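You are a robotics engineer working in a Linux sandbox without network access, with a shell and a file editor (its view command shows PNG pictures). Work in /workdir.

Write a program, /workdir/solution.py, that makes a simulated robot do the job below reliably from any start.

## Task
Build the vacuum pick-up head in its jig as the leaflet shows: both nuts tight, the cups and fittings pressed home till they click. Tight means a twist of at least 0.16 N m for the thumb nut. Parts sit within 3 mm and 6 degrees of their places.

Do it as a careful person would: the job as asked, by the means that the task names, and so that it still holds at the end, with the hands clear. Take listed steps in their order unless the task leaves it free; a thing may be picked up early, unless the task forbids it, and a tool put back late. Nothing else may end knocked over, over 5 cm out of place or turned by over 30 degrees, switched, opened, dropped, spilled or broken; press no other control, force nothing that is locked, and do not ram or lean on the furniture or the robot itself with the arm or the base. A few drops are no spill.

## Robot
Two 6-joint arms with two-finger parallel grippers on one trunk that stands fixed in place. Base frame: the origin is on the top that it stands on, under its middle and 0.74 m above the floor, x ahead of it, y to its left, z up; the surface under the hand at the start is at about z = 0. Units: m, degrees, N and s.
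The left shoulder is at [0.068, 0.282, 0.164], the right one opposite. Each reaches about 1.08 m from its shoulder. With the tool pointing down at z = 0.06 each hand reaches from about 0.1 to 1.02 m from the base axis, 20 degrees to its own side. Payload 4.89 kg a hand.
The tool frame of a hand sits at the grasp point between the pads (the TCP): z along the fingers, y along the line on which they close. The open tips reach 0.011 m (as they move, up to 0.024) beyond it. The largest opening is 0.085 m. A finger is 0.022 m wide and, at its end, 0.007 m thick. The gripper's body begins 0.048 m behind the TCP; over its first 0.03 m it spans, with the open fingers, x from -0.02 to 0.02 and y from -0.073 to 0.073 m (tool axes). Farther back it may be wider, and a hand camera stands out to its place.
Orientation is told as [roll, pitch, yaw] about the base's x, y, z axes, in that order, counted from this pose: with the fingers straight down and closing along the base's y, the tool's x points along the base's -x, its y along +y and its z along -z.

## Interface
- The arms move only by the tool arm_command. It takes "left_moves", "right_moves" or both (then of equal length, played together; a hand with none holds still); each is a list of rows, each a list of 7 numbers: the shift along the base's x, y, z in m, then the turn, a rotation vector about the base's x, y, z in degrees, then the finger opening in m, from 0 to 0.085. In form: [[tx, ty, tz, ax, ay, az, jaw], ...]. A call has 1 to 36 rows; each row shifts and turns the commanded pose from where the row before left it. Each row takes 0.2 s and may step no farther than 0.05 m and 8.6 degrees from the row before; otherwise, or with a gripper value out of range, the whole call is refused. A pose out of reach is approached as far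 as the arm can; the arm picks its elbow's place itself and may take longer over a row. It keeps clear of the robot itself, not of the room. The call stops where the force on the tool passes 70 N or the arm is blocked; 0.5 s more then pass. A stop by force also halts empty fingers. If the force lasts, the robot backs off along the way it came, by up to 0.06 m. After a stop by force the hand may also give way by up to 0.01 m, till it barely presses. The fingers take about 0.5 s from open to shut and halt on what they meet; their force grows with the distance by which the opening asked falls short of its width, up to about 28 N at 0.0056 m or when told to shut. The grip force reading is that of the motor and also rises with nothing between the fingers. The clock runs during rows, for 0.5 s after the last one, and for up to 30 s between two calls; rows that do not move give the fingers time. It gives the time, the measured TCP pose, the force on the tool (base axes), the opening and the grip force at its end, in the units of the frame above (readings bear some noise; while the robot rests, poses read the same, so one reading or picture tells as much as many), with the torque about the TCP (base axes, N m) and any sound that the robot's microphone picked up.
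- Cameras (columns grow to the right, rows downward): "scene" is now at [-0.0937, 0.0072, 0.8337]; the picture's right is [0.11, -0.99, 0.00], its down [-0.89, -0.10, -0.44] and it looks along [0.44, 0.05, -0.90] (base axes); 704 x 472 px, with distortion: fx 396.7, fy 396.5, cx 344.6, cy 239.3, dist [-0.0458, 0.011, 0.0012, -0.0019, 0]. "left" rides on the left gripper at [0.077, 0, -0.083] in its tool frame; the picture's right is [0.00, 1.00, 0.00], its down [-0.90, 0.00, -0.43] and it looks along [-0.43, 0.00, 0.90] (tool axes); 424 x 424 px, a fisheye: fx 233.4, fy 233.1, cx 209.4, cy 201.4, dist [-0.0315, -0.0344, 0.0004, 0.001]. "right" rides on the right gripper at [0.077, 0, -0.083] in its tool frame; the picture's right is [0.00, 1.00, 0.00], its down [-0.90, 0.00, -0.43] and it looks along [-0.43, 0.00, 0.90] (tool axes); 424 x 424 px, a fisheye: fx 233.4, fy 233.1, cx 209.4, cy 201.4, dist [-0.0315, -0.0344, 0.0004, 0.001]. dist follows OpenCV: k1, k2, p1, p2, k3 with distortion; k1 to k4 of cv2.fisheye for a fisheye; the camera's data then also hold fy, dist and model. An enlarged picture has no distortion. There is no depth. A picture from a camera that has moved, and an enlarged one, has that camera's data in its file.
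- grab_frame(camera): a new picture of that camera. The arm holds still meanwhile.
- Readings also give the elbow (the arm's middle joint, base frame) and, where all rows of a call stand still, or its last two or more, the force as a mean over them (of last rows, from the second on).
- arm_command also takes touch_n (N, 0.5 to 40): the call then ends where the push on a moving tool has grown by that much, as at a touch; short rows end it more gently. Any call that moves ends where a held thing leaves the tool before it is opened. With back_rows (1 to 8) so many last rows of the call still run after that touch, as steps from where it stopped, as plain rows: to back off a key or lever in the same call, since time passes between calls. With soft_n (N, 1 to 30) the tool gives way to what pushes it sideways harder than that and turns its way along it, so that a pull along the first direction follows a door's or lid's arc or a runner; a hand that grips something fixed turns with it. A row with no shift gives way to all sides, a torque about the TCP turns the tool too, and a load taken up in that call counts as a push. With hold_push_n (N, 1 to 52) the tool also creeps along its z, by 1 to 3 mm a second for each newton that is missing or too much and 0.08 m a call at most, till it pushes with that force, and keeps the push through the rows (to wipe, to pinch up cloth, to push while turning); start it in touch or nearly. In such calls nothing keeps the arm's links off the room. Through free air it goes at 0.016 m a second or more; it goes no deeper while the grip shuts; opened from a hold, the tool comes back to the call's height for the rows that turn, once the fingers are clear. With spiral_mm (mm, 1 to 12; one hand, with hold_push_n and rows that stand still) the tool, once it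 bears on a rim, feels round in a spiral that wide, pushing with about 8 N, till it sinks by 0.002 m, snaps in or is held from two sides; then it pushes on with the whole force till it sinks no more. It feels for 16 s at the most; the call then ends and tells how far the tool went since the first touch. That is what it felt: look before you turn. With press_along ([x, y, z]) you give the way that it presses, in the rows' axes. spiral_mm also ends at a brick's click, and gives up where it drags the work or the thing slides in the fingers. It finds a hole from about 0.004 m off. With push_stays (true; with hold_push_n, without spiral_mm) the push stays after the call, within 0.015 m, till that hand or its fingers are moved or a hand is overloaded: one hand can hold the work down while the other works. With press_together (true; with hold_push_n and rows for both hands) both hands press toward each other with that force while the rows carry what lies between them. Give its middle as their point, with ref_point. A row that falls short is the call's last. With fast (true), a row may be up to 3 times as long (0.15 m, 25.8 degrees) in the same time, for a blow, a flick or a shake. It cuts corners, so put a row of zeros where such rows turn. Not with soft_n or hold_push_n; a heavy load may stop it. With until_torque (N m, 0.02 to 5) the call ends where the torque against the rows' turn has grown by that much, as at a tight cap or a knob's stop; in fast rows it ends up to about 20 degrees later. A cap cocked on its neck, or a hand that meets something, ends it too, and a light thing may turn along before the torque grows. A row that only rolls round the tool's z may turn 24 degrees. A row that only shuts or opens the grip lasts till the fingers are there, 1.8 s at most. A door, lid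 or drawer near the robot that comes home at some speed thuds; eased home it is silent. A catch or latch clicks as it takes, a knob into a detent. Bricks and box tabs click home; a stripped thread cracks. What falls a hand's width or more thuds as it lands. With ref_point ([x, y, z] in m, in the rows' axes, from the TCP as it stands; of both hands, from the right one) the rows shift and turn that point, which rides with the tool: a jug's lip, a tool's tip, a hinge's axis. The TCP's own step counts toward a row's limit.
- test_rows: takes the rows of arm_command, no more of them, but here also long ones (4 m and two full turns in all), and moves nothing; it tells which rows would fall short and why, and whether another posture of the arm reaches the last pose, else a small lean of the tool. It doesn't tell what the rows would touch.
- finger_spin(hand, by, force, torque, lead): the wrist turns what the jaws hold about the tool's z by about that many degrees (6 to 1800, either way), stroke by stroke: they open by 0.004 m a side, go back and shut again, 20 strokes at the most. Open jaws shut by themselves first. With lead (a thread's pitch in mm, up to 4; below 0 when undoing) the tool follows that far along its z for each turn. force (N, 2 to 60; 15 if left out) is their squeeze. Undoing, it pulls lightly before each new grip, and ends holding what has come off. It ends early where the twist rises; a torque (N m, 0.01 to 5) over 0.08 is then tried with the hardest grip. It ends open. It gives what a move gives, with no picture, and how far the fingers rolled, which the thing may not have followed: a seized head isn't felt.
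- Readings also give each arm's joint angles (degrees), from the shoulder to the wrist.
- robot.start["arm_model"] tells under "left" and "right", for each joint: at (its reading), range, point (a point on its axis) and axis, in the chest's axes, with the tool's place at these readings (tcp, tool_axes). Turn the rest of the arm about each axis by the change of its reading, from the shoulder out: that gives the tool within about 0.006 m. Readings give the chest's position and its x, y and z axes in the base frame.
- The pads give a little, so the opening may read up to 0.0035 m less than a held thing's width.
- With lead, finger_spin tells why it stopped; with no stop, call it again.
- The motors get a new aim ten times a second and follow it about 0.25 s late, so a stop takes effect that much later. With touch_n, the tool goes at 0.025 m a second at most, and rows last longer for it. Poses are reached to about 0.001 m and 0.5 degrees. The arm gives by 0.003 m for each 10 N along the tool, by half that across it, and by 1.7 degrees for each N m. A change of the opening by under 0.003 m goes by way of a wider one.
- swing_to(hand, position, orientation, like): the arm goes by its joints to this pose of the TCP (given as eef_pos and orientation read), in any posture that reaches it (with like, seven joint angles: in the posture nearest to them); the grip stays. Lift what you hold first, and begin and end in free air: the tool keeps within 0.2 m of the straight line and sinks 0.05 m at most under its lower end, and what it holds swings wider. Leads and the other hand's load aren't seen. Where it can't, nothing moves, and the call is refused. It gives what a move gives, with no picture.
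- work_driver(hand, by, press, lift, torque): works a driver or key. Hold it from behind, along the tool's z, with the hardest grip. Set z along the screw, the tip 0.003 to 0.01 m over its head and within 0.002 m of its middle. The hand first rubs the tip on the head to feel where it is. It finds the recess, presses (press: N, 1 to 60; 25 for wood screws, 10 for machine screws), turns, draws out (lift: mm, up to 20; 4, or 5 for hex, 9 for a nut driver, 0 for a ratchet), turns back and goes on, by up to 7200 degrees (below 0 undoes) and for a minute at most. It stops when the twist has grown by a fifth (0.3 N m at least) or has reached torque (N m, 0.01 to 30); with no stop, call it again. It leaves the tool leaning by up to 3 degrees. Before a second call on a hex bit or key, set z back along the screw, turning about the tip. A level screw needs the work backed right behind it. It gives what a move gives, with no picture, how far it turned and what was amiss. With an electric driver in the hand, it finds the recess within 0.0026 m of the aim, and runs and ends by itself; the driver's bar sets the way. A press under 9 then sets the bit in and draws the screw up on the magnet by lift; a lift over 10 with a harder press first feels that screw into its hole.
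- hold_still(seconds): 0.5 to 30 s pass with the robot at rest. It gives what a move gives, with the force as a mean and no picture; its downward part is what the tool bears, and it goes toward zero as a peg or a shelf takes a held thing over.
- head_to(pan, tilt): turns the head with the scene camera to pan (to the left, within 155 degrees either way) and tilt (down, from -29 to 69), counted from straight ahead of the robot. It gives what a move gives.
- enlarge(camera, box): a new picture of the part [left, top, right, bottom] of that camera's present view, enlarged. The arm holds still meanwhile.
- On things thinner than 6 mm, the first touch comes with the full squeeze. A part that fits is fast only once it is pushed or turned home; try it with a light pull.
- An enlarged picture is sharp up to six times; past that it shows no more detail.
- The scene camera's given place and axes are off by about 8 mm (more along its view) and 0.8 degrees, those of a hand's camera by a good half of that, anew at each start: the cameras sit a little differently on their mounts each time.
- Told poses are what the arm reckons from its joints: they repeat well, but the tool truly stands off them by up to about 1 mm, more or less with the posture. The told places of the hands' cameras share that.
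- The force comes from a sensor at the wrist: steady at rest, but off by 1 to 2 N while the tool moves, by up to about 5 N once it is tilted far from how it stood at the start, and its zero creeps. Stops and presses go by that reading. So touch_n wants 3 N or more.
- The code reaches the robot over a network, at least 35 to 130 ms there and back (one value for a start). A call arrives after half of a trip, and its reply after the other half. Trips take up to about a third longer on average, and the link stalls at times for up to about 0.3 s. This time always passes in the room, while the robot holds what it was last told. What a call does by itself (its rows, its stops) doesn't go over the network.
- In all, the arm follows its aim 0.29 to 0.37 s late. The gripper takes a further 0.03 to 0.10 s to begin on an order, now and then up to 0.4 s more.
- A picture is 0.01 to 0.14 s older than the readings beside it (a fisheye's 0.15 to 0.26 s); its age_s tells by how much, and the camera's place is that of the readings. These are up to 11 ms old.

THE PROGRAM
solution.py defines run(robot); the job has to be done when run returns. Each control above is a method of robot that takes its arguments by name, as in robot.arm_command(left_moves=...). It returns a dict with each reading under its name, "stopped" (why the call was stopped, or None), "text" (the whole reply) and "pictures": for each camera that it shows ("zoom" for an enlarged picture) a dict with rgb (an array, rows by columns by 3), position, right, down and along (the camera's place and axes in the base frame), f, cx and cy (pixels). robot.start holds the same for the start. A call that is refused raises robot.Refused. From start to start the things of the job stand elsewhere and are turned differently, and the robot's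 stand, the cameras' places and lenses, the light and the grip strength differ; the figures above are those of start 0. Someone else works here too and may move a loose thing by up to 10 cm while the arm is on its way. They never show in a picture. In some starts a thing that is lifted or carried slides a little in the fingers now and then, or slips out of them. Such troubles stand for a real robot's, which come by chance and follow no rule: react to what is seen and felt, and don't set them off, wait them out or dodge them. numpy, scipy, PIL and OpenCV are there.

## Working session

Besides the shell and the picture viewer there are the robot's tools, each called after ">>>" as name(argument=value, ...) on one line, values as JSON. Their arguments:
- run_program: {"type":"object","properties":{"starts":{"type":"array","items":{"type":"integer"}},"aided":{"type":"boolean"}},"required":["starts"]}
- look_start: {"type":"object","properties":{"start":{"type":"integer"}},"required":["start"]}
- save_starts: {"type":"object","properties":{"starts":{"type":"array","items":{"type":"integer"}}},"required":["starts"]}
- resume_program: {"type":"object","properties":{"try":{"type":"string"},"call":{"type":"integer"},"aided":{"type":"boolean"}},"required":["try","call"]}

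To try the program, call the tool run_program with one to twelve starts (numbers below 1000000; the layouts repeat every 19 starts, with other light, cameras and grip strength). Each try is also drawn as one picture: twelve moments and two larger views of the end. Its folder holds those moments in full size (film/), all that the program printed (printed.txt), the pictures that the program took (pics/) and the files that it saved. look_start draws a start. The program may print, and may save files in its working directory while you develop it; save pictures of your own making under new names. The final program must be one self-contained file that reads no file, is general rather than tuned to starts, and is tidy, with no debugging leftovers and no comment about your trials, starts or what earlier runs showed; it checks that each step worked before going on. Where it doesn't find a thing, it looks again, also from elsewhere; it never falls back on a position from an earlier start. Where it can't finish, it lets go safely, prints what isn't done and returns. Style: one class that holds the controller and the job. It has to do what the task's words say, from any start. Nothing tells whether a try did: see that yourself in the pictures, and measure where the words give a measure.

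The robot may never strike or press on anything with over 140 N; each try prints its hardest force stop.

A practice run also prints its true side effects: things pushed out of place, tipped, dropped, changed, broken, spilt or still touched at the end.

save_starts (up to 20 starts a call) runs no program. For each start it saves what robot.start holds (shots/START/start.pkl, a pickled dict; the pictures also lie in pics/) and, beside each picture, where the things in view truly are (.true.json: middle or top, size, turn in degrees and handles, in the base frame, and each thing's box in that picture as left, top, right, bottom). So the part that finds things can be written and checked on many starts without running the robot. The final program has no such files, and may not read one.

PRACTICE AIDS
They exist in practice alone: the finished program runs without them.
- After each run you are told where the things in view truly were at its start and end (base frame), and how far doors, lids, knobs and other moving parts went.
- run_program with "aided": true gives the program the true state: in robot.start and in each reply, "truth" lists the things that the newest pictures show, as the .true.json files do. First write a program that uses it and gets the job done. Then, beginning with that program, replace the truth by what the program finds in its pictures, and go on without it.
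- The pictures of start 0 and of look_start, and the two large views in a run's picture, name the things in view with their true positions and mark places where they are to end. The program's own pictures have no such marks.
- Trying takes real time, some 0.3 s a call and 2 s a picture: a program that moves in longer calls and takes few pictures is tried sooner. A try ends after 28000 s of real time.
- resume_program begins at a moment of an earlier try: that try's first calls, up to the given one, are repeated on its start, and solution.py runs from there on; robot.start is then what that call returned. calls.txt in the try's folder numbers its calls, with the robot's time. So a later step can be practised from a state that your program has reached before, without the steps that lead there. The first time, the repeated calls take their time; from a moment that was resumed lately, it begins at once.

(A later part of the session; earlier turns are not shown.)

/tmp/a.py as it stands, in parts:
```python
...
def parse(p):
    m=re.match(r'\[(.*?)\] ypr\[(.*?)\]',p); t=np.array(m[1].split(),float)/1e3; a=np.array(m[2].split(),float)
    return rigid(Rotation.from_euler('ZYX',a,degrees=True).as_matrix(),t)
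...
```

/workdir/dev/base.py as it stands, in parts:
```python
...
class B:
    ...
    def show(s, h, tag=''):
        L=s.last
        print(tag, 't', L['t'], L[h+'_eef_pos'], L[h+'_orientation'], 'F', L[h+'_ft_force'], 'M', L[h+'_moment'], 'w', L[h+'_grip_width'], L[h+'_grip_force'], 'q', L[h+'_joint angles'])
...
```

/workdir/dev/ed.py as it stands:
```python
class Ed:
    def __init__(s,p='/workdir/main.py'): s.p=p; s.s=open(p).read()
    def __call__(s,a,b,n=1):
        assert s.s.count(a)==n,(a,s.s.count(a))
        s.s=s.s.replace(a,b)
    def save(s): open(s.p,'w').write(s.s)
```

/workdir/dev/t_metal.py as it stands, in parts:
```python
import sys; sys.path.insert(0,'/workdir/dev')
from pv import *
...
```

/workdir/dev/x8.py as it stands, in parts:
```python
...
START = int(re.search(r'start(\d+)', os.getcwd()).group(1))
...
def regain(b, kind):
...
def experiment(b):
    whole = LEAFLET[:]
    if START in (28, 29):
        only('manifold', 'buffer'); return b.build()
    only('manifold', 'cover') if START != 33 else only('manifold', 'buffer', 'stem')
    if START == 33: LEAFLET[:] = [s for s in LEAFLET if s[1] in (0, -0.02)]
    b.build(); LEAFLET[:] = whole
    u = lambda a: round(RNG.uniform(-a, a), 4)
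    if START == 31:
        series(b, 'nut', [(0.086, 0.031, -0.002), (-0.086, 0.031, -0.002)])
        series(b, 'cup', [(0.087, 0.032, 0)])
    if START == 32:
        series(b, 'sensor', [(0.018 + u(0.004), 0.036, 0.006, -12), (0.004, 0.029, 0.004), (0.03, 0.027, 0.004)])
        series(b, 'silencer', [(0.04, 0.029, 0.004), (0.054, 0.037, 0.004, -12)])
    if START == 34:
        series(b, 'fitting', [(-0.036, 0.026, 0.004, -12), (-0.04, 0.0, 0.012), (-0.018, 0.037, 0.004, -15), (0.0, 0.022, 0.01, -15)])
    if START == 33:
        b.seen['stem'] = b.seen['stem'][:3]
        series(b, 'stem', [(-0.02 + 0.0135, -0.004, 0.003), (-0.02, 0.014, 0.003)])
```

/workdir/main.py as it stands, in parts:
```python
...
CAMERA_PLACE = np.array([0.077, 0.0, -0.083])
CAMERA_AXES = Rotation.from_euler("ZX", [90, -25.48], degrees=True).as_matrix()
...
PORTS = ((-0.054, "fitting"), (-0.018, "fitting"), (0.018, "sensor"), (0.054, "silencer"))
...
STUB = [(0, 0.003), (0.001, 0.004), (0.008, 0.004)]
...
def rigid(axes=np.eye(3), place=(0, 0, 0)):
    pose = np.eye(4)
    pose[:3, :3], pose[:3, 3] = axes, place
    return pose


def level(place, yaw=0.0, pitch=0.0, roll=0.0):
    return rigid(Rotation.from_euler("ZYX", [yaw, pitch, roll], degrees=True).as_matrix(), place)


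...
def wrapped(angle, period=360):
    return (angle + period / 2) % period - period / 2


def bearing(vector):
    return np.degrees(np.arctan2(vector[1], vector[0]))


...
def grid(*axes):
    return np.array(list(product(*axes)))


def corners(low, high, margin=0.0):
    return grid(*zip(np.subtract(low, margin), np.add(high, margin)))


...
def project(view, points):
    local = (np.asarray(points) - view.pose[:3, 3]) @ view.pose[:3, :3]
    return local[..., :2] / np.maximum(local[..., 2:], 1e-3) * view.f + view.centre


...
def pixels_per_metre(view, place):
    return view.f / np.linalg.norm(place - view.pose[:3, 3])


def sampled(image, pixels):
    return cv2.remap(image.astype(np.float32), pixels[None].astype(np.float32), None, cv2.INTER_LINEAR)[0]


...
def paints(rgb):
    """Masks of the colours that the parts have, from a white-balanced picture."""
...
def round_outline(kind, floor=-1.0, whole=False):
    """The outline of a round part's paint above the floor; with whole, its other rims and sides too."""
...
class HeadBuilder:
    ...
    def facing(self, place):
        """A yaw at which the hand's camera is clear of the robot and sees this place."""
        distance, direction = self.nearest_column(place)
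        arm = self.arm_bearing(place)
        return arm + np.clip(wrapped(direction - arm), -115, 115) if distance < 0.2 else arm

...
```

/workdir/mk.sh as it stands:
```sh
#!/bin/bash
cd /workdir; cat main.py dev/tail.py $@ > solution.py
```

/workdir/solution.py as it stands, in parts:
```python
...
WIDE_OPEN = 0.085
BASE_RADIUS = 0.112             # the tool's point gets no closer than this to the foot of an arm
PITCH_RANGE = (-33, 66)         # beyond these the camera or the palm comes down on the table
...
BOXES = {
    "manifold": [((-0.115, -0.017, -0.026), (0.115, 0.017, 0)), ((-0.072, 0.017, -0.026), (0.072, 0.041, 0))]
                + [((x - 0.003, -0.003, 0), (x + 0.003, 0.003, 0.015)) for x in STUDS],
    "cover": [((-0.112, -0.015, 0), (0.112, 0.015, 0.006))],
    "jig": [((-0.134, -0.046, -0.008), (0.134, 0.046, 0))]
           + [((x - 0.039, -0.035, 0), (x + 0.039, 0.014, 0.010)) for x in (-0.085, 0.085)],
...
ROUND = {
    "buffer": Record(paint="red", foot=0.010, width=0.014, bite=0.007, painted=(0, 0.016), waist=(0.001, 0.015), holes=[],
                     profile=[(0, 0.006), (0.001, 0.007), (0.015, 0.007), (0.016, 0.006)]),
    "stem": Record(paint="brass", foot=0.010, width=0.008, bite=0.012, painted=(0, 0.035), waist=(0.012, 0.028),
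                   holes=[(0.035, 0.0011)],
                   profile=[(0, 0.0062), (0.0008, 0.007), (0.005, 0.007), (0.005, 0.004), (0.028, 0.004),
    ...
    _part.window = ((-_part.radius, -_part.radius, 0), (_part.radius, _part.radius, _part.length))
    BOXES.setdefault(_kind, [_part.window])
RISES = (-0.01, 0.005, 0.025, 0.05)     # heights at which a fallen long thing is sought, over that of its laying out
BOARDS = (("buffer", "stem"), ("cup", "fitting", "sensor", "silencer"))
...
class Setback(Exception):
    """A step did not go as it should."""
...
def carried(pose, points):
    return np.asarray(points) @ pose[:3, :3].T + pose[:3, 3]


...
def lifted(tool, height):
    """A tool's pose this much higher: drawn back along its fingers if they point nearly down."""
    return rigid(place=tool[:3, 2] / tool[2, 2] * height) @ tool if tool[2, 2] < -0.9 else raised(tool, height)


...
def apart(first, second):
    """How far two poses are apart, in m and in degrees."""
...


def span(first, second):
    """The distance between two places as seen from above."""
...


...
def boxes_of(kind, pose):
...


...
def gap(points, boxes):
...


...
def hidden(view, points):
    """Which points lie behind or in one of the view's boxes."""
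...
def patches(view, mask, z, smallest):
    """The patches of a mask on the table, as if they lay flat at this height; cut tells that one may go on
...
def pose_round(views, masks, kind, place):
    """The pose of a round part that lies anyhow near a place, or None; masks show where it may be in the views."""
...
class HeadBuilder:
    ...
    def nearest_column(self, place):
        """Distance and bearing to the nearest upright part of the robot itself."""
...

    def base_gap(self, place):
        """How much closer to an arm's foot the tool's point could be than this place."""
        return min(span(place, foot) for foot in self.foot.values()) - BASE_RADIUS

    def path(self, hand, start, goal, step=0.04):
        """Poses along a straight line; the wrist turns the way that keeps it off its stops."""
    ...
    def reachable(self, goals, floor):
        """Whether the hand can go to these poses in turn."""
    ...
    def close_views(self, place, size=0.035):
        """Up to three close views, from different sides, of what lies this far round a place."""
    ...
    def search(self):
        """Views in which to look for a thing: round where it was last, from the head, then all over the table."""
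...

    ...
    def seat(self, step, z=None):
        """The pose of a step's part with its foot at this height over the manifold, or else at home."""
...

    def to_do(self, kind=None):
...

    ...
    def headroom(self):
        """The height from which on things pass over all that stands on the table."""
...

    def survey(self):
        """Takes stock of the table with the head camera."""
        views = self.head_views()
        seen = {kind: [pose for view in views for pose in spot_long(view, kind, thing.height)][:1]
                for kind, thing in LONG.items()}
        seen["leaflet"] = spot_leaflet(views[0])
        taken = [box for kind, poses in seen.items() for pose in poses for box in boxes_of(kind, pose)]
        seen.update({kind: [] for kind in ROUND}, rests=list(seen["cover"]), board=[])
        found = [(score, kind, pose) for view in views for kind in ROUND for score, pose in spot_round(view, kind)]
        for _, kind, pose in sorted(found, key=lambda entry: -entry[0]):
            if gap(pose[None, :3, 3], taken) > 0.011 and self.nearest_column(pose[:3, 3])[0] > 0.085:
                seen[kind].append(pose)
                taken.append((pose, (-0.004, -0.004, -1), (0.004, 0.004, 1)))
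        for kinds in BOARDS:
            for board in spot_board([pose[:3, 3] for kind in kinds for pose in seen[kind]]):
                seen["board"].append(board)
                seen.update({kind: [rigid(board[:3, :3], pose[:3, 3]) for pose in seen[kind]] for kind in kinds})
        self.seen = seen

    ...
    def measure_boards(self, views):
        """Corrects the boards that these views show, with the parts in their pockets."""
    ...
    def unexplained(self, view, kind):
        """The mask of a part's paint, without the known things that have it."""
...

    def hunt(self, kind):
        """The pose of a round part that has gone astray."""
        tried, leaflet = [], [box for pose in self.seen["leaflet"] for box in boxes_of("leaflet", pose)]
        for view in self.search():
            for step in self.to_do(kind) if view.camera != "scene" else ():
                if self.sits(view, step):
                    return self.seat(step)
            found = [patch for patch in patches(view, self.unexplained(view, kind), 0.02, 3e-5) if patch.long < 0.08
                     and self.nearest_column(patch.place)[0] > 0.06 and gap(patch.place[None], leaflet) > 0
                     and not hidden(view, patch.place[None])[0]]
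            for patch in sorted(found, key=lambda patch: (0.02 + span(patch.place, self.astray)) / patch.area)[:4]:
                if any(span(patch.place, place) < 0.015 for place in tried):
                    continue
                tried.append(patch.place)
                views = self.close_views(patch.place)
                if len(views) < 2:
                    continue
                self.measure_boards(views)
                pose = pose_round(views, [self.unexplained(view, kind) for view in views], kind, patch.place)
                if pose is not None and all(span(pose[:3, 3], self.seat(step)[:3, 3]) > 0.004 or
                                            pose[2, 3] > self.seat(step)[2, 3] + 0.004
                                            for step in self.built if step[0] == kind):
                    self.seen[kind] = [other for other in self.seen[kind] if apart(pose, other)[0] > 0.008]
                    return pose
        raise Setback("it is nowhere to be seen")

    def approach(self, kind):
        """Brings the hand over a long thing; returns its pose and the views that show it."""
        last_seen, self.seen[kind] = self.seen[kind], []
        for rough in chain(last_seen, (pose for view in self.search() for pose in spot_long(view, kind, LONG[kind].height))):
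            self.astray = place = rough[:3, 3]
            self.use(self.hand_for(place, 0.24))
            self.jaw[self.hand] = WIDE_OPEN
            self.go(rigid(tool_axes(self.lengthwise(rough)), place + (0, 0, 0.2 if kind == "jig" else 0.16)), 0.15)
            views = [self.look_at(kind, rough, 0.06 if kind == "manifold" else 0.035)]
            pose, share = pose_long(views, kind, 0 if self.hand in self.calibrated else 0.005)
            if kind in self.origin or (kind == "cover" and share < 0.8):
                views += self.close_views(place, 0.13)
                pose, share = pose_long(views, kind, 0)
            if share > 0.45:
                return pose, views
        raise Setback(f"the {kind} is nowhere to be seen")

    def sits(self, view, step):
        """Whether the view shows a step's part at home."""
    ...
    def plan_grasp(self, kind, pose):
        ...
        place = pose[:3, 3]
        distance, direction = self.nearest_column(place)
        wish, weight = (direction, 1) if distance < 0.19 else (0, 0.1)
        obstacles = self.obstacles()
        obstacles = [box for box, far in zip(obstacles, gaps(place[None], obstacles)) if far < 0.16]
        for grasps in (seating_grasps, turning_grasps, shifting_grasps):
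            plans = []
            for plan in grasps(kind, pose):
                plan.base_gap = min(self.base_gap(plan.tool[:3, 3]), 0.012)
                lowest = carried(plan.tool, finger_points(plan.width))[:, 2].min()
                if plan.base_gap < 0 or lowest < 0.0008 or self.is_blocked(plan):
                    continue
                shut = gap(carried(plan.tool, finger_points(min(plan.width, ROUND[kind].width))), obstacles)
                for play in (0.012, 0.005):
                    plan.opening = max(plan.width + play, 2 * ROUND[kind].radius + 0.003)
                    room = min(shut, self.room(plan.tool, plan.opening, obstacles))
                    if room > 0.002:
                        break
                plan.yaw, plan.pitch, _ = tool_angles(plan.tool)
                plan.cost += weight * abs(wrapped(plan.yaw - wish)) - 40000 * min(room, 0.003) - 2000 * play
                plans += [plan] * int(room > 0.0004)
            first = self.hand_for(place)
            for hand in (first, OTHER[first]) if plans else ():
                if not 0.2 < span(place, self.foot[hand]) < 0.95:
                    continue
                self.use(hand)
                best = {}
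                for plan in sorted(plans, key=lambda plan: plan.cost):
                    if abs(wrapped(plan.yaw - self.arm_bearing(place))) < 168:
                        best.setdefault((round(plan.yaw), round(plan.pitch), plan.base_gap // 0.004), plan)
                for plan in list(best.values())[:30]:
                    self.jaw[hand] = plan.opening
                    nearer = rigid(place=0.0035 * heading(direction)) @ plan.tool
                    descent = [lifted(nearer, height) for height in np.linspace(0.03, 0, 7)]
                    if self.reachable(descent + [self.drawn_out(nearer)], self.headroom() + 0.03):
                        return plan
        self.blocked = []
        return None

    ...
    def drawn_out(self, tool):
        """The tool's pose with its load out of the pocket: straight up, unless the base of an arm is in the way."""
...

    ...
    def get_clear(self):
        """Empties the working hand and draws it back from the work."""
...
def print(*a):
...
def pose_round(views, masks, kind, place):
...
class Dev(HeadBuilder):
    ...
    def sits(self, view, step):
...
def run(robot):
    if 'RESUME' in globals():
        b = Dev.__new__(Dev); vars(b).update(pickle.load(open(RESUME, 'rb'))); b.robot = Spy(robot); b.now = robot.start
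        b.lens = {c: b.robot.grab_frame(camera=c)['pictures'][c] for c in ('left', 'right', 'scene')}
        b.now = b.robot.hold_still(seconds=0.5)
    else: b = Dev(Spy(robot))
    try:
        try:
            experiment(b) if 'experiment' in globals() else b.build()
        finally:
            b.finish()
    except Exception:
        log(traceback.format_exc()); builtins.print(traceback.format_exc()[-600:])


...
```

View /tmp/m.png

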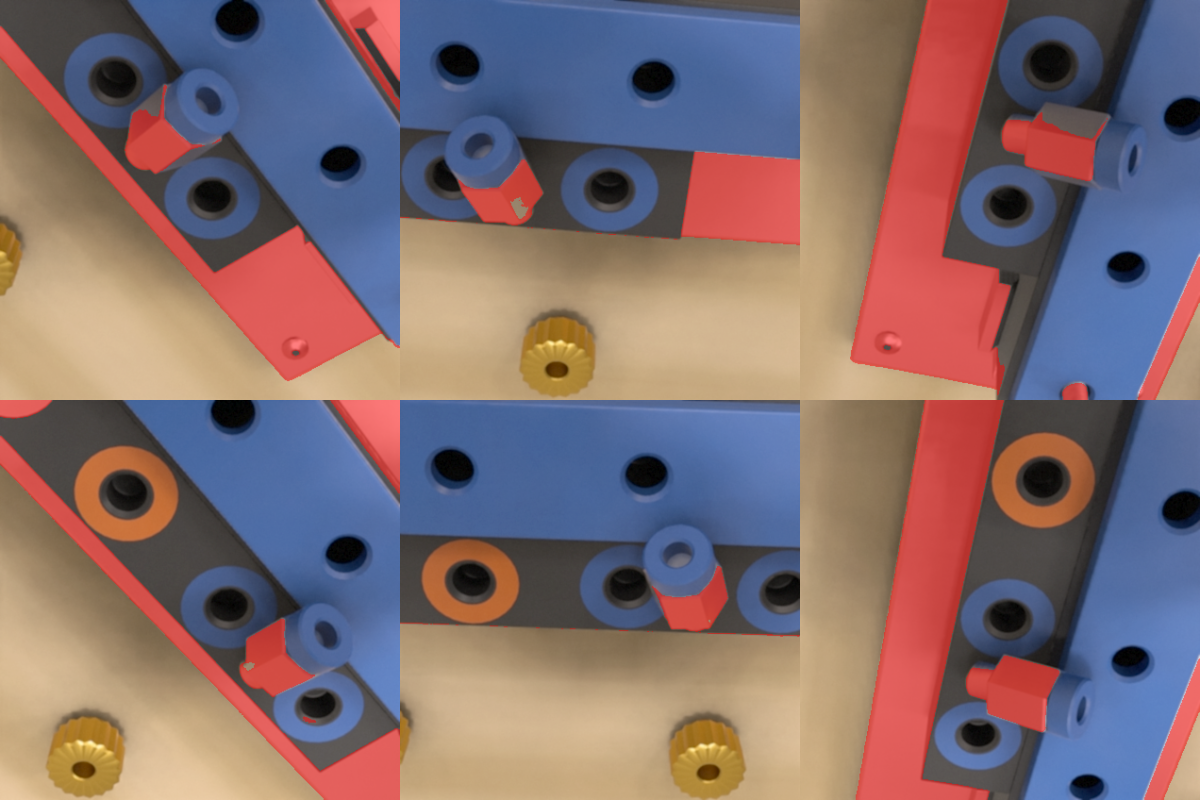

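```bash
cd /workdir; cat > /tmp/e3.py <<'E'
import sys; sys.path.insert(0,'/workdir/dev')
from ed import Ed
rep=Ed()
s=rep.s
a=s.index('    def hunt(self, kind):'); b=s.index('    def approach(self, kind):')
rep.s=s[:a]+'''    def leads(self, view, kind):
        """The likeliest places for a round part that has gone astray, also some where its colour would not show."""
        leaflet = [box for pose in self.seen["leaflet"] for box in boxes_of("leaflet", pose)]
        found = [patch for guise in ROUND[kind].guises for patch in patches(view, self.unexplained(view, guise), 0.02, 3e-5)
                 if patch.long < 0.08 and self.nearest_column(patch.place)[0] > 0.06 and gap(patch.place[None], leaflet) > 0
                 and not hidden(view, patch.place[None])[0]
                 and (guise == kind or gap(patch.place[None], boxes_of("manifold", self.manifold)) < 0.02)]
        found.sort(key=lambda patch: (0.02 + span(patch.place, self.astray)) / patch.area)
        blind = [self.astray] + [self.seat(self.to_do(kind)[0])[:3, 3]] * (view.camera == "scene")
        return [patch.place for patch in found[:4]] + [np.array([x, y, 0.02]) for x, y, _ in blind]

    def inspect(self, kind, place):
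        """The pose of a loose round part that close views show near a place, or None."""
        views = self.close_views(place)
        if len(views) < 2:
            return None
        self.measure_boards(views)
        homes = [self.seat(step)[:3, 3] for step in self.built if step[0] == kind]
        for guise in ROUND[kind].guises:
            pose = pose_round(views, [self.unexplained(view, guise) for view in views], guise, place)
            if pose is not None and all(span(pose[:3, 3], home) > 0.004 or pose[2, 3] > home[2] + 0.004 for home in homes):
                self.seen[kind] = [other for other in self.seen[kind] if apart(pose, other)[0] > 0.008]
                return pose
        return None

    def hunt(self, kind):
        """The pose of a round part that has gone astray."""
        tried = []
        for view in self.search():
            for step in self.to_do(kind) if view.camera != "scene" else ():
                if self.sits(view, step):
                    return self.seat(step)
            for place in self.leads(view, kind):
                if all(span(place, other) > 0.015 for other in tried):
                    tried.append(place)
                    pose = self.inspect(kind, place)
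                    if pose is not None:
                        return pose
        raise Setback("it is nowhere to be seen")

'''+s[b:]
rep('''    BOXES.setdefault(_kind, [_part.window])
''','''    _part.guises = [_kind]
    BOXES.setdefault(_kind, [_part.window])
PARTS = tuple(ROUND)
# On the blue cover a fitting is known by its metal body.
ROUND["fitting's body"] = Record(**{**vars(ROUND["fitting"]), "paint": "white", "painted": (0, 0.0229)})
ROUND["fitting"].guises.append("fitting's body")
''')
rep("seen.update({kind: [] for kind in ROUND}, rests","seen.update({kind: [] for kind in PARTS}, rests")
rep("for view in views for kind in ROUND for score","for view in views for kind in PARTS for score")
rep('''BASE_RADIUS = 0.112             # the tool's point gets no closer than this to the foot of an arm''',
    '''BASE_RADIUS = 0.115             # how far the pads have to keep from the middle of an arm's foot''')
rep('''"""How much closer to an arm's foot the tool's point could be than this place."""''','''"""How much closer to an arm's foot the pads could be than this place."""''')
rep('''                plan.base_gap = min(self.base_gap(plan.tool[:3, 3]), 0.012)
''','''                plan.base_gap = min(self.base_gap(carried(plan.tool, (0, 0, 0.012))), 0.012)
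''')
rep("if plan.base_gap < 0 or lowest","if plan.base_gap < -0.004 or lowest")
rep('''- 40000 * min(room, 0.003) - 2000 * play
''','''- 40000 * min(room, 0.003) - 2000 * play
                plan.cost -= 60000 * min(plan.base_gap - 0.001, 0)
''')
rep('''                    descent = [lifted(nearer, height) for height in np.linspace(0.03, 0, 7)]
                    if self.reachable(descent + [self.drawn_out(nearer)], self.headroom() + 0.03):
''','''                    if self.reachable([lifted(nearer, 0.015), nearer, self.drawn_out(nearer)], self.headroom() + 0.03):
''')
rep.save()
rep=Ed('/workdir/dev/x8.py')
rep('''    if START in (28, 29):''','''    if 'RESUME' in globals():
        b.seen['nut'] = []; b.astray = np.array([0.226, -0.064, 0.075]); b.jaw[b.hand] = 0; b.get_clear()
        return regain(b, 'nut')
    if START in (28, 29):''')
rep.save()
E
python3 /tmp/e3.py; ls runs/020_start27/s04*; sed -n 488,492p runs/020_start27/calls.txt | cut -c1-150; ./mk.sh dev/x8.py; echo "RESUME='/workdir/runs/020_start27/s0479.pkl'" >> solution.py; sed -i "s/^        b.seen\['nut'\] = \[\];/        b.seen['leaflet'] = []; b.seen['nut'] = [];/" solution.py; tail -32 solution.py | head -8
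```

```text
runs/020_start27/s0480.pkl
runs/020_start27/s0492.pkl
488 927.4 s arm_command
489 929.3 s arm_command
490 930.6 s arm_command
491 931.7 s arm_command
492 933.1 s arm_command
    b.go(raised(tool, 0.02), b.pose()[2, 3]); b.feel_to(tool, 4)
    print('PUT', b.held.kind, x, y, z, pitch)
    b.release(0.012)
def series(b, kind, places):
    if not regain(b, kind): return
    for place in places:
        put(b, *place)
        if not regain(b, kind): return
```

```bash
cd /workdir; python3 - <<'E'
import sys; sys.path.insert(0,'/workdir/dev')
from ed import Ed
rep=Ed('/workdir/dev/x8.py')
rep("b.seen['nut'] = []; b.astray = np.array([0.226, -0.064, 0.075]); b.jaw[b.hand] = 0; b.get_clear()","b.seen.setdefault('leaflet', [])")
rep("return regain(b, 'nut')","return regain(b, RESUME_KIND)")
rep.save()
E
./mk.sh dev/x8.py; echo "RESUME='/workdir/runs/020_start27/s0492.pkl'; RESUME_KIND='nut'" >> solution.py
```

```text
(no output)
```

>>> resume_program(try="020_start27", call=492, aided=true)

```text
start 27: the program ran to its end; ended at 1057 s after 73 calls; force stops 0; side effects: none; picture: runs/024_start27/film.png
truly, at the start (base frame, m): vacuum manifold middle [0.438, 0.244, 0.021], turned -75.0 degrees; cover plate middle [0.453, -0.171, 0.017], turned -86.0 degrees; stem buffer middle [0.267, 0.398, 0.018], turned -116.0 degrees; cup stem middle [0.314, 0.375, 0.028], turned -116.0 degrees; stem buffer middle [0.247, 0.356, 0.018], turned -116.0 degrees; cup stem middle [0.294, 0.333, 0.028], turned -116.0 degrees; stem buffer middle [0.227, 0.315, 0.018], turned -116.0 degrees; cup stem middle [0.274, 0.292, 0.028], turned -116.0 degrees; stem buffer middle [0.207, 0.273, 0.018], turned -116.0 degrees; cup stem middle [0.253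, 0.251, 0.028], turned -116.0 degrees; suction cup middle [0.224, -0.186, 0.022], turned -118.0 degrees; suction cup middle [0.202, -0.226, 0.022], turned -118.0 degrees; suction cup middle [0.181, -0.267, 0.022], turned -118.0 degrees; suction cup middle [0.159, -0.308, 0.022], turned -118.0 degrees; air fitting middle [0.227, -0.291, 0.021], turned -118.0 degrees; air fitting middle [0.27, -0.21, 0.021], turned -118.0 degrees
truly, at the end (base frame, m): vacuum manifold middle [0.237, 0.035, 0.029], turned -90.0 degrees; cover plate middle [0.225, 0.036, 0.037], turned -90.0 degrees; cup stem middle [0.225, 0.016, 0.046], turned -119.0 degrees; cup stem middle [0.225, 0.056, 0.046], turned -122.0 degrees; cup stem middle [0.225, 0.096, 0.046], turned -75.0 degrees; cup stem middle [0.225, -0.024, 0.046], turned -121.0 degrees; suction cup middle [0.224, -0.186, 0.022], turned -118.0 degrees; suction cup middle [0.202, -0.226, 0.022], turned -118.0 degrees; suction cup middle [0.181, -0.267, 0.022], turned -118.0 degrees; suction cup middle [0.159, -0.308, 0.022], turned -118.0 degrees; air fitting middle [0.227, -0.291, 0.021], turned -118.0 degrees; air fitting middle [0.27, -0.21, 0.021], turned -118.0 degrees; vacuum sensor middle [0.205, -0.332, 0.027], turned -118.0 degrees; exhaust silencer middle [0.248, -0.251, 0.027], turned -118.0 degrees; thumb nut middle [0.225, 0.135, 0.047], turned 160.0 degrees; thumb nut middle [0.36, -0.02, 0.008], turned 149.0 degrees
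#73 Not in place: 1 nut, 2 fitting, 1 sensor, 1 silencer, 4 cup.
```

```bash
cd /workdir; grep -E "PLAN|pose_round|PRINT|== (drag|set_down)" runs/024_start27/log.txt | cut -c1-170; grep -A14 "== drag" runs/024_start27/log.txt | cut -c1-230 | head -24
```

```text
   pose_round v[10, 13, 16] nut near [263. -51.  20.] -> [263.8 -50.0 8.5] ypr[-155.6    0.     0. ] lean 0 cpu 2.0
   PLAN nut at [263.8 -50.0 8.5] ypr[-155.6    0.     0. ]: NONE
== drag nut
   pose_round v[27, 30, 33] nut near [296. -68.  20.] -> [290.2 -65.2 10.4] ypr[-3.5 89.   0. ] lean 89 cpu 2.0
   PLAN nut at [290.2 -65.2 10.4] ypr[-3.5 89.   0. ]: right yaw 177 pitch -28 rest 61 final False open 34.0 cost -4 gap 12.0 cpu 0.3
== set_down
   pose_round v[52, 55, 58] nut near [359. -23.  20.] -> [360.0 -20.5 0.2] ypr[40.6  0.   0. ] lean 0 cpu 2.0
   PLAN nut at [360.0 -20.5 0.2] ypr[40.6  0.   0. ]: right yaw -4 pitch 0 rest 0 final True open 34.0 cost -144 gap 12.0 cpu 0.1
PRINT regained nut
== set_down
PRINT Not in place: 1 nut, 2 fitting, 1 sensor, 1 silencer, 4 cup.
== drag nut
#17 test every row is in reach
#18 t958.5 arm_ r n8 j0  -> [263.6, -50.3, 67.5] [-0.1, 0.0, 102.7] F[0.3, -0.1, 1.3] M[0.01, 0.04, 0.0] w0.0 g19.2 
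#19 t961.0 arm_ r n8 j0 {'touch_n': 4} -> [263.8, -49.0, 46.7] [-0.1, 0.0, 102.7] F[0.6, 1.3, 1.8] M[-0.15, 0.04, 0.0] w0.0 g18.6 stopped in row 8 (right hand): TOUCH
KEYS {'stopped in row 8 (right hand)': "the force on the tool changed by as much as was asked; the commanded pose now lies on the row's line, as far along as the tool got"}
#20 t964.9 arm_ r n16 j0 {'hold_push_n': 5} -> [289.5, -64.0, 47.1] [-0.1, -0.2, 102.6] F[0.6, 1.5, 3.2] M[-0.02, 0.07, -0.03] w0.0 g18.5 
#21 t966.7 arm_ r n6 j0  -> [289.2, -64.8, 91.0] [-0.1, 0.0, 102.7] F[0.6, 0.5, 0.5] M[-0.05, 0.1, -0.02] w0.0 g18.7 
== hunt nut
== overview
#22 test every row is in reach
#23 t970.9 arm_ r n17 j85  -> [289.3, -64.5, 219.5] [0.1, 0.0, 38.6] F[0.1, 1.2, -0.3] M[-0.18, 0.0, -0.03] w85.3 g0.0 
   fit v[24] outline share 0.09 pose [226.6 -62.3 51.0] ypr[0.1 0.  0. ] delta [1.1 1.8 11.0] ypr[-0.  0.  0.]
   SITS v24 ('nut', 0.1, 0) False 0.0
== close_views
#25 test every row is in reach
```

```bash
cd /workdir; cat > /tmp/e4.py <<'E'
import sys; sys.path.insert(0,'/workdir/dev')
from ed import Ed
rep=Ed()
rep('''NUT_LEAD = 1.0


class Setback(Exception):
    """A step did not go as it should."""
''','''NUT_LEAD = 1.0

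Setback = RuntimeError          # raised where a step does not go as it should
''')
rep("except (Setback, self.robot.Refused, ValueError, cv2.error) as setback:","except (Setback, self.robot.Refused, ValueError, LookupError, cv2.error) as setback:")
rep.save()
E
python3 /tmp/e4.py; python3 -m pyflakes main.py 2>&1 | head; awk 'length>120{print NR": "length}' main.py | tr '\n' ' '; echo; grep -n "#" main.py | grep -v "# ----" | cut -c1-170
```

```text
python3.13: No module named pyflakes
64: 122 72: 122 83: 124 87: 121 92: 122 111: 122 227: 124 258: 124 341: 122 364: 124 526: 124 593: 125 598: 125 651: 125 654: 123 951: 122 982: 126 1058: 122 1091: 124 1092: 124 1108: 123 1131: 125 1152: 121 1320: 125 1383: 122 1406: 128 1491: 122 
14:WRIST_OFFSET = 0.134            # how far the tool hangs beside the arm's plane
21:BASE_RADIUS = 0.115             # how far the pads have to keep from the middle of an arm's foot
22:PITCH_RANGE = (-33, 66)         # beyond these the camera or the palm comes down on the table
23:PATIENCE = 8                    # tries for one step of the leaflet
27:# The manifold's frame: the middle of its top between the studs, x along it, y toward the ports.
36:JIG_NEST = (0, -0.0103, 0.026)  # the manifold's place in the jig's frame
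39:BOARD_POCKETS = (0.138, 0.052)  # the span of a board's two rows of pockets
43:# The boxes (low corner, high corner) that things fill, in their own frames.
57:# Long things: height is that of the frame where the thing is laid out, window what a picture of it
58:# has to hold, section its sides and faces, depth how far the fingertips go below its top and span how
59:# far from its middle they can hold it.
67:# Round parts, upright: profile and holes are (height, radius) from the foot up; painted and waist are the
68:# heights that have the paint and that the pads can hold; foot is the foot's height where the part is
69:# laid out, bite the fingertips' height on it.
101:# On the blue cover a fitting is known by its metal body.
104:RISES = (-0.01, 0.005, 0.025, 0.05)     # heights at which a fallen long thing is sought, over that of its laying out
107:# Where a part's foot first meets its seat and where it ends, in the manifold's frame.
115:Setback = RuntimeError          # raised where a step does not go as it should
364:    shades -= shades.mean(-1, keepdims=True) * (colours == "blue")[:, None, None]     # blue is too dark to go by brightness
526:        size = int(0.008 * view.f * -view.pose[2, 2] / (view.pose[2, 3] - z)) | 1     # wider than the manifold's blue rings
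630:# Each gives the tool's pose, the width between the pads, whether the part can go to its seat in this grip,
631:# a cost and, for a round part, the tool's pitch for setting it down.
706:        self.gain = {}              # each camera's white balance
708:        self.hand = None            # the working hand; the other one is parked
709:        self.seen = {}              # by kind, the poses of what lies on the table
710:        self.astray = np.array([0.3, 0.0, 0.0])     # where the thing in work was last known to be
711:        self.jig = None             # the jig's pose as measured from close by
713:        self.held = None            # the held thing's kind, its pose in the tool's frame and the grasp that took it
714:        self.origin = {}            # where the long things were first taken up
715:        self.blocked = []           # tool poses at which the fingers met something
717:        self.shifts = Counter()     # by step, how often its part has shifted in the fingers
718:        self.built = []             # the steps of the leaflet that are done
```

```bash
cd /workdir; awk 'length>120{print NR": "$0}' main.py; sed -n '72,73p;83,84p;86,88p;91,93p;111,112p;651,652p;1131,1132p' main.py >/dev/null
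```

```text
64:     "cover": Record(height=0.014, window=BOXES["cover"][0], section=((-0.015, 0.015), (0, 0.006)), depth=0.005, span=0.1),
72:     "buffer": Record(paint="red", foot=0.010, width=0.014, bite=0.007, painted=(0, 0.016), waist=(0.001, 0.015), holes=[],
83:                       profile=STUB + [(0.008, 0.0075), (0.0229, 0.0075), (0.023, 0.007), (0.0284, 0.007), (0.029, 0.0064)]),
87:     "silencer": Record(paint="white", foot=0.006, width=0.0156, bite=0.020, painted=(0.014, 0.042), waist=(0.014, 0.040),
92:                   profile=[(0, 0.007), (0.008, 0.007), (0.0115, 0.010), (0.014, 0.008), (0.0168, 0.0101), (0.0193, 0.008),
111:            + [("nut", x, 0) for x in STUDS] + [(kind, x, PORT_ROW) for x, kind in PORTS] + [("cup", x, 0) for x in BORES])
227:     return np.array([np.linalg.norm(np.maximum(np.maximum(low - p, p - high), 0), axis=-1).min() for p, low, high in local])
258:     camera = carried(rigid(CAMERA_AXES, CAMERA_PLACE), grid((-0.016, 0, 0.016), (-0.016, 0, 0.016), (0.002, -0.014, -0.03)))
341:                                 short=min(sides) / 1000, angle=wrapped(angle + 90 * (sides[1] > sides[0]) + 90, 180) - 90,
364:     shades -= shades.mean(-1, keepdims=True) * (colours == "blue")[:, None, None]     # blue is too dark to go by brightness
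526:         size = int(0.008 * view.f * -view.pose[2, 2] / (view.pose[2, 3] - z)) | 1     # wider than the manifold's blue rings
593:     votes = [sampled(cv2.GaussianBlur(np.float32(mask), (0, 0), 0.004 * pixels_per_metre(view, place)), project(view, spots))
598:         part.paint: cv2.resize(np.float32(view.paints[part.paint]), None, fx=1 / 3, fy=1 / 3, interpolation=cv2.INTER_AREA)})
651:     for yaw, pitch, higher, short in product(range(0, 360, 15), pitches, (0, 0.004), (0,) if kind == "nut" else (0, 0.0075)):
654:         yield Record(tool=pose @ grasp_pose((0, 0, bite) - short * heading(yaw), yaw, pitch, part.width), width=part.width,
951:                 return [self.look(carried(level(place, self.facing(place)), corners((-0.15, -0.15, 0), (0.15, 0.15, 0))))]
982:         for turn, pitch, height, ahead in ((0, 0, 0.17, 0), (-60, -15, 0.11, -0.01), (-130, 0, 0.10, 0.03), (-60, 0, 0.09, 0),
1058:                 self.seen = {kind: [shift @ other if gap(other[None, :3, 3], boxes) < 0.001 else other for other in poses]
1091:         found = [patch for guise in ROUND[kind].guises for patch in patches(view, self.unexplained(view, guise), 0.02, 3e-5)
1092:                  if patch.long < 0.08 and self.nearest_column(patch.place)[0] > 0.06 and gap(patch.place[None], leaflet) > 0
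1108:             if pose is not None and all(span(pose[:3, 3], home) > 0.004 or pose[2, 3] > home[2] + 0.004 for home in homes):
1131:         for rough in chain(last_seen, (pose for view in self.search() for pose in spot_long(view, kind, LONG[kind].height))):
1152:             top, around = (sampled(view.paints["red"], project(view, carried(home, circle((0, 0, z), radius)[0]))).mean()
1320:         yaw, pitch, roll = min(map(tool_angles, tools), key=lambda angles: abs(wrapped(angles[0] - self.lengthwise(origin))))
1383:                 _, share = fit([view], round_outline(kind, floor, whole=True), found, (1e-4, 1e-4, 0, 0, 0, 0), (0.0007,))
1406:         if share < 0.45 or np.linalg.norm(carried(found, middle) - carried(pose, middle)) > 0.0015 or apart(found, pose)[1] > 5:
1491:             top = grasp_pose(carried(self.seat(step), (0, 0, ROUND[step[0]].length)), bearing(self.manifold[:3, 1]), 0, 0)
```

```bash
cd /workdir; cp main.py /tmp/before.py; cat > /tmp/e5.py <<'E'
import sys,ast; sys.path.insert(0,'/workdir/dev')
from ed import Ed
rep=Ed()
def cut(a,b,n):  # break the line between a and b, indent n
    rep(a+' '+b, a+'\n'+' '*n+b)
cut('window=BOXES["cover"][0],','section=((-0.015',20)
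rep('waist=(0.001, 0.015), holes=[],\n                     profile','waist=(0.001, 0.015),\n                     holes=[], profile')
cut('(0.023, 0.007), (0.0284, 0.007),','(0.029, 0.0064)',38)
rep('''painted=(0.014, 0.042), waist=(0.014, 0.040),
                       holes=[], profile=STUB + [(0.008, 0.008), (0.0139, 0.008), (0.014, 0.0078), (0.0405, 0.0078),
                                                 (0.042, 0.0063)]),''','''painted=(0.014, 0.042),
                       waist=(0.014, 0.040), holes=[],
                       profile=STUB + [(0.008, 0.008), (0.0139, 0.008), (0.014, 0.0078), (0.0405, 0.0078),
                                       (0.042, 0.0063)]),''')
rep('''(0.0168, 0.0101), (0.0193, 0.008),
                           (0.023''','''(0.0168, 0.0101),
                           (0.0193, 0.008), (0.023''')
cut('for x, kind in PORTS]','+ [("cup", x, 0)',11)
cut('axis=-1).min()','for p, low, high in local',21)
cut('carried(rigid(CAMERA_AXES, CAMERA_PLACE),','grid((-0.016',21)
rep('''short=min(sides) / 1000, angle=wrapped(angle + 90 * (sides[1] > sides[0]) + 90, 180) - 90,''','''short=min(sides) / 1000,
                                angle=wrapped(angle + 90 * (sides[1] > sides[0]) + 90, 180) - 90,''')
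rep('''    shades -= shades.mean(-1, keepdims=True) * (colours == "blue")[:, None, None]     # blue is too dark to go by brightness''',
'''    # Blue is too dark to go by brightness.
    shades -= shades.mean(-1, keepdims=True) * (colours == "blue")[:, None, None]''')
rep("| 1     # wider than the manifold's blue rings","| 1     # wider than the blue rings")
cut('0.004 * pixels_per_metre(view, place)),','project(view, spots))',21)
cut('None, fx=1 / 3, fy=1 / 3,','interpolation=',31)
cut('pitches, (0, 0.004),','(0,) if kind',45)
rep('''yaw, pitch, part.width), width=part.width,
                     rest=pitch, final=True, cost''','''yaw, pitch, part.width),
                     width=part.width, rest=pitch, final=True,
                     cost''')
cut('level(place, self.facing(place)),','corners((-0.15',42)
rep('''(-130, 0, 0.10, 0.03), (-60, 0, 0.09, 0),
                                           (0, 15, 0.10, 0.02), (65, 0, 0.08, -0.02), (130''','''(-130, 0, 0.10, 0.03),
                                           (-60, 0, 0.09, 0), (0, 15, 0.10, 0.02), (65, 0, 0.08, -0.02),
                                           (130''')
cut('< 0.001 else other','for other in poses]',36)
cut('for guise in ROUND[kind].guises','for patch in patches',17)
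rep('''> 0.06 and gap(patch.place[None], leaflet) > 0
                 and not hidden''','''> 0.06
                 and gap(patch.place[None], leaflet) > 0 and not hidden''')
cut('pose[2, 3] > home[2] + 0.004','for home in homes',40)
cut('(pose for view in self.search()','for pose in spot_long',39)
cut('(sampled(view.paints["red"],','project(view, carried(home',35)
cut('min(map(tool_angles, tools),','key=lambda',31)
cut('round_outline(kind, floor, whole=True), found,','(1e-4',31)
rep('''        if share < 0.45 or np.linalg.norm(carried(found, middle) - carried(pose, middle)) > 0.0015 or apart(found, pose)[1] > 5:''',
'''        if (share < 0.45 or np.linalg.norm(carried(found, middle) - carried(pose, middle)) > 0.0015
                or apart(found, pose)[1] > 5):''')
cut('(0, 0, ROUND[step[0]].length)),','bearing(self.manifold',29)
rep.save()
print(ast.dump(ast.parse(open('/tmp/before.py').read()))==ast.dump(ast.parse(rep.s)))
E
python3 /tmp/e5.py; awk 'length>120{print NR": "$0}' main.py; python3 - <<'E'
import ast,re
src=open('/workdir/main.py').read(); t=ast.parse(src)
names=[n.name for n in ast.walk(t) if isinstance(n,ast.FunctionDef)]+[x.id for n in t.body if isinstance(n,ast.Assign) for x in n.targets if isinstance(x,ast.Name)]
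print('unused:',[n for n in names if len(re.findall(r'\b'+n+r'\b',src))<2])
E
cp main.py dev/main_v5.py; cp main.py solution.py
```

```text
True
unused: ['run', '__init__']
```

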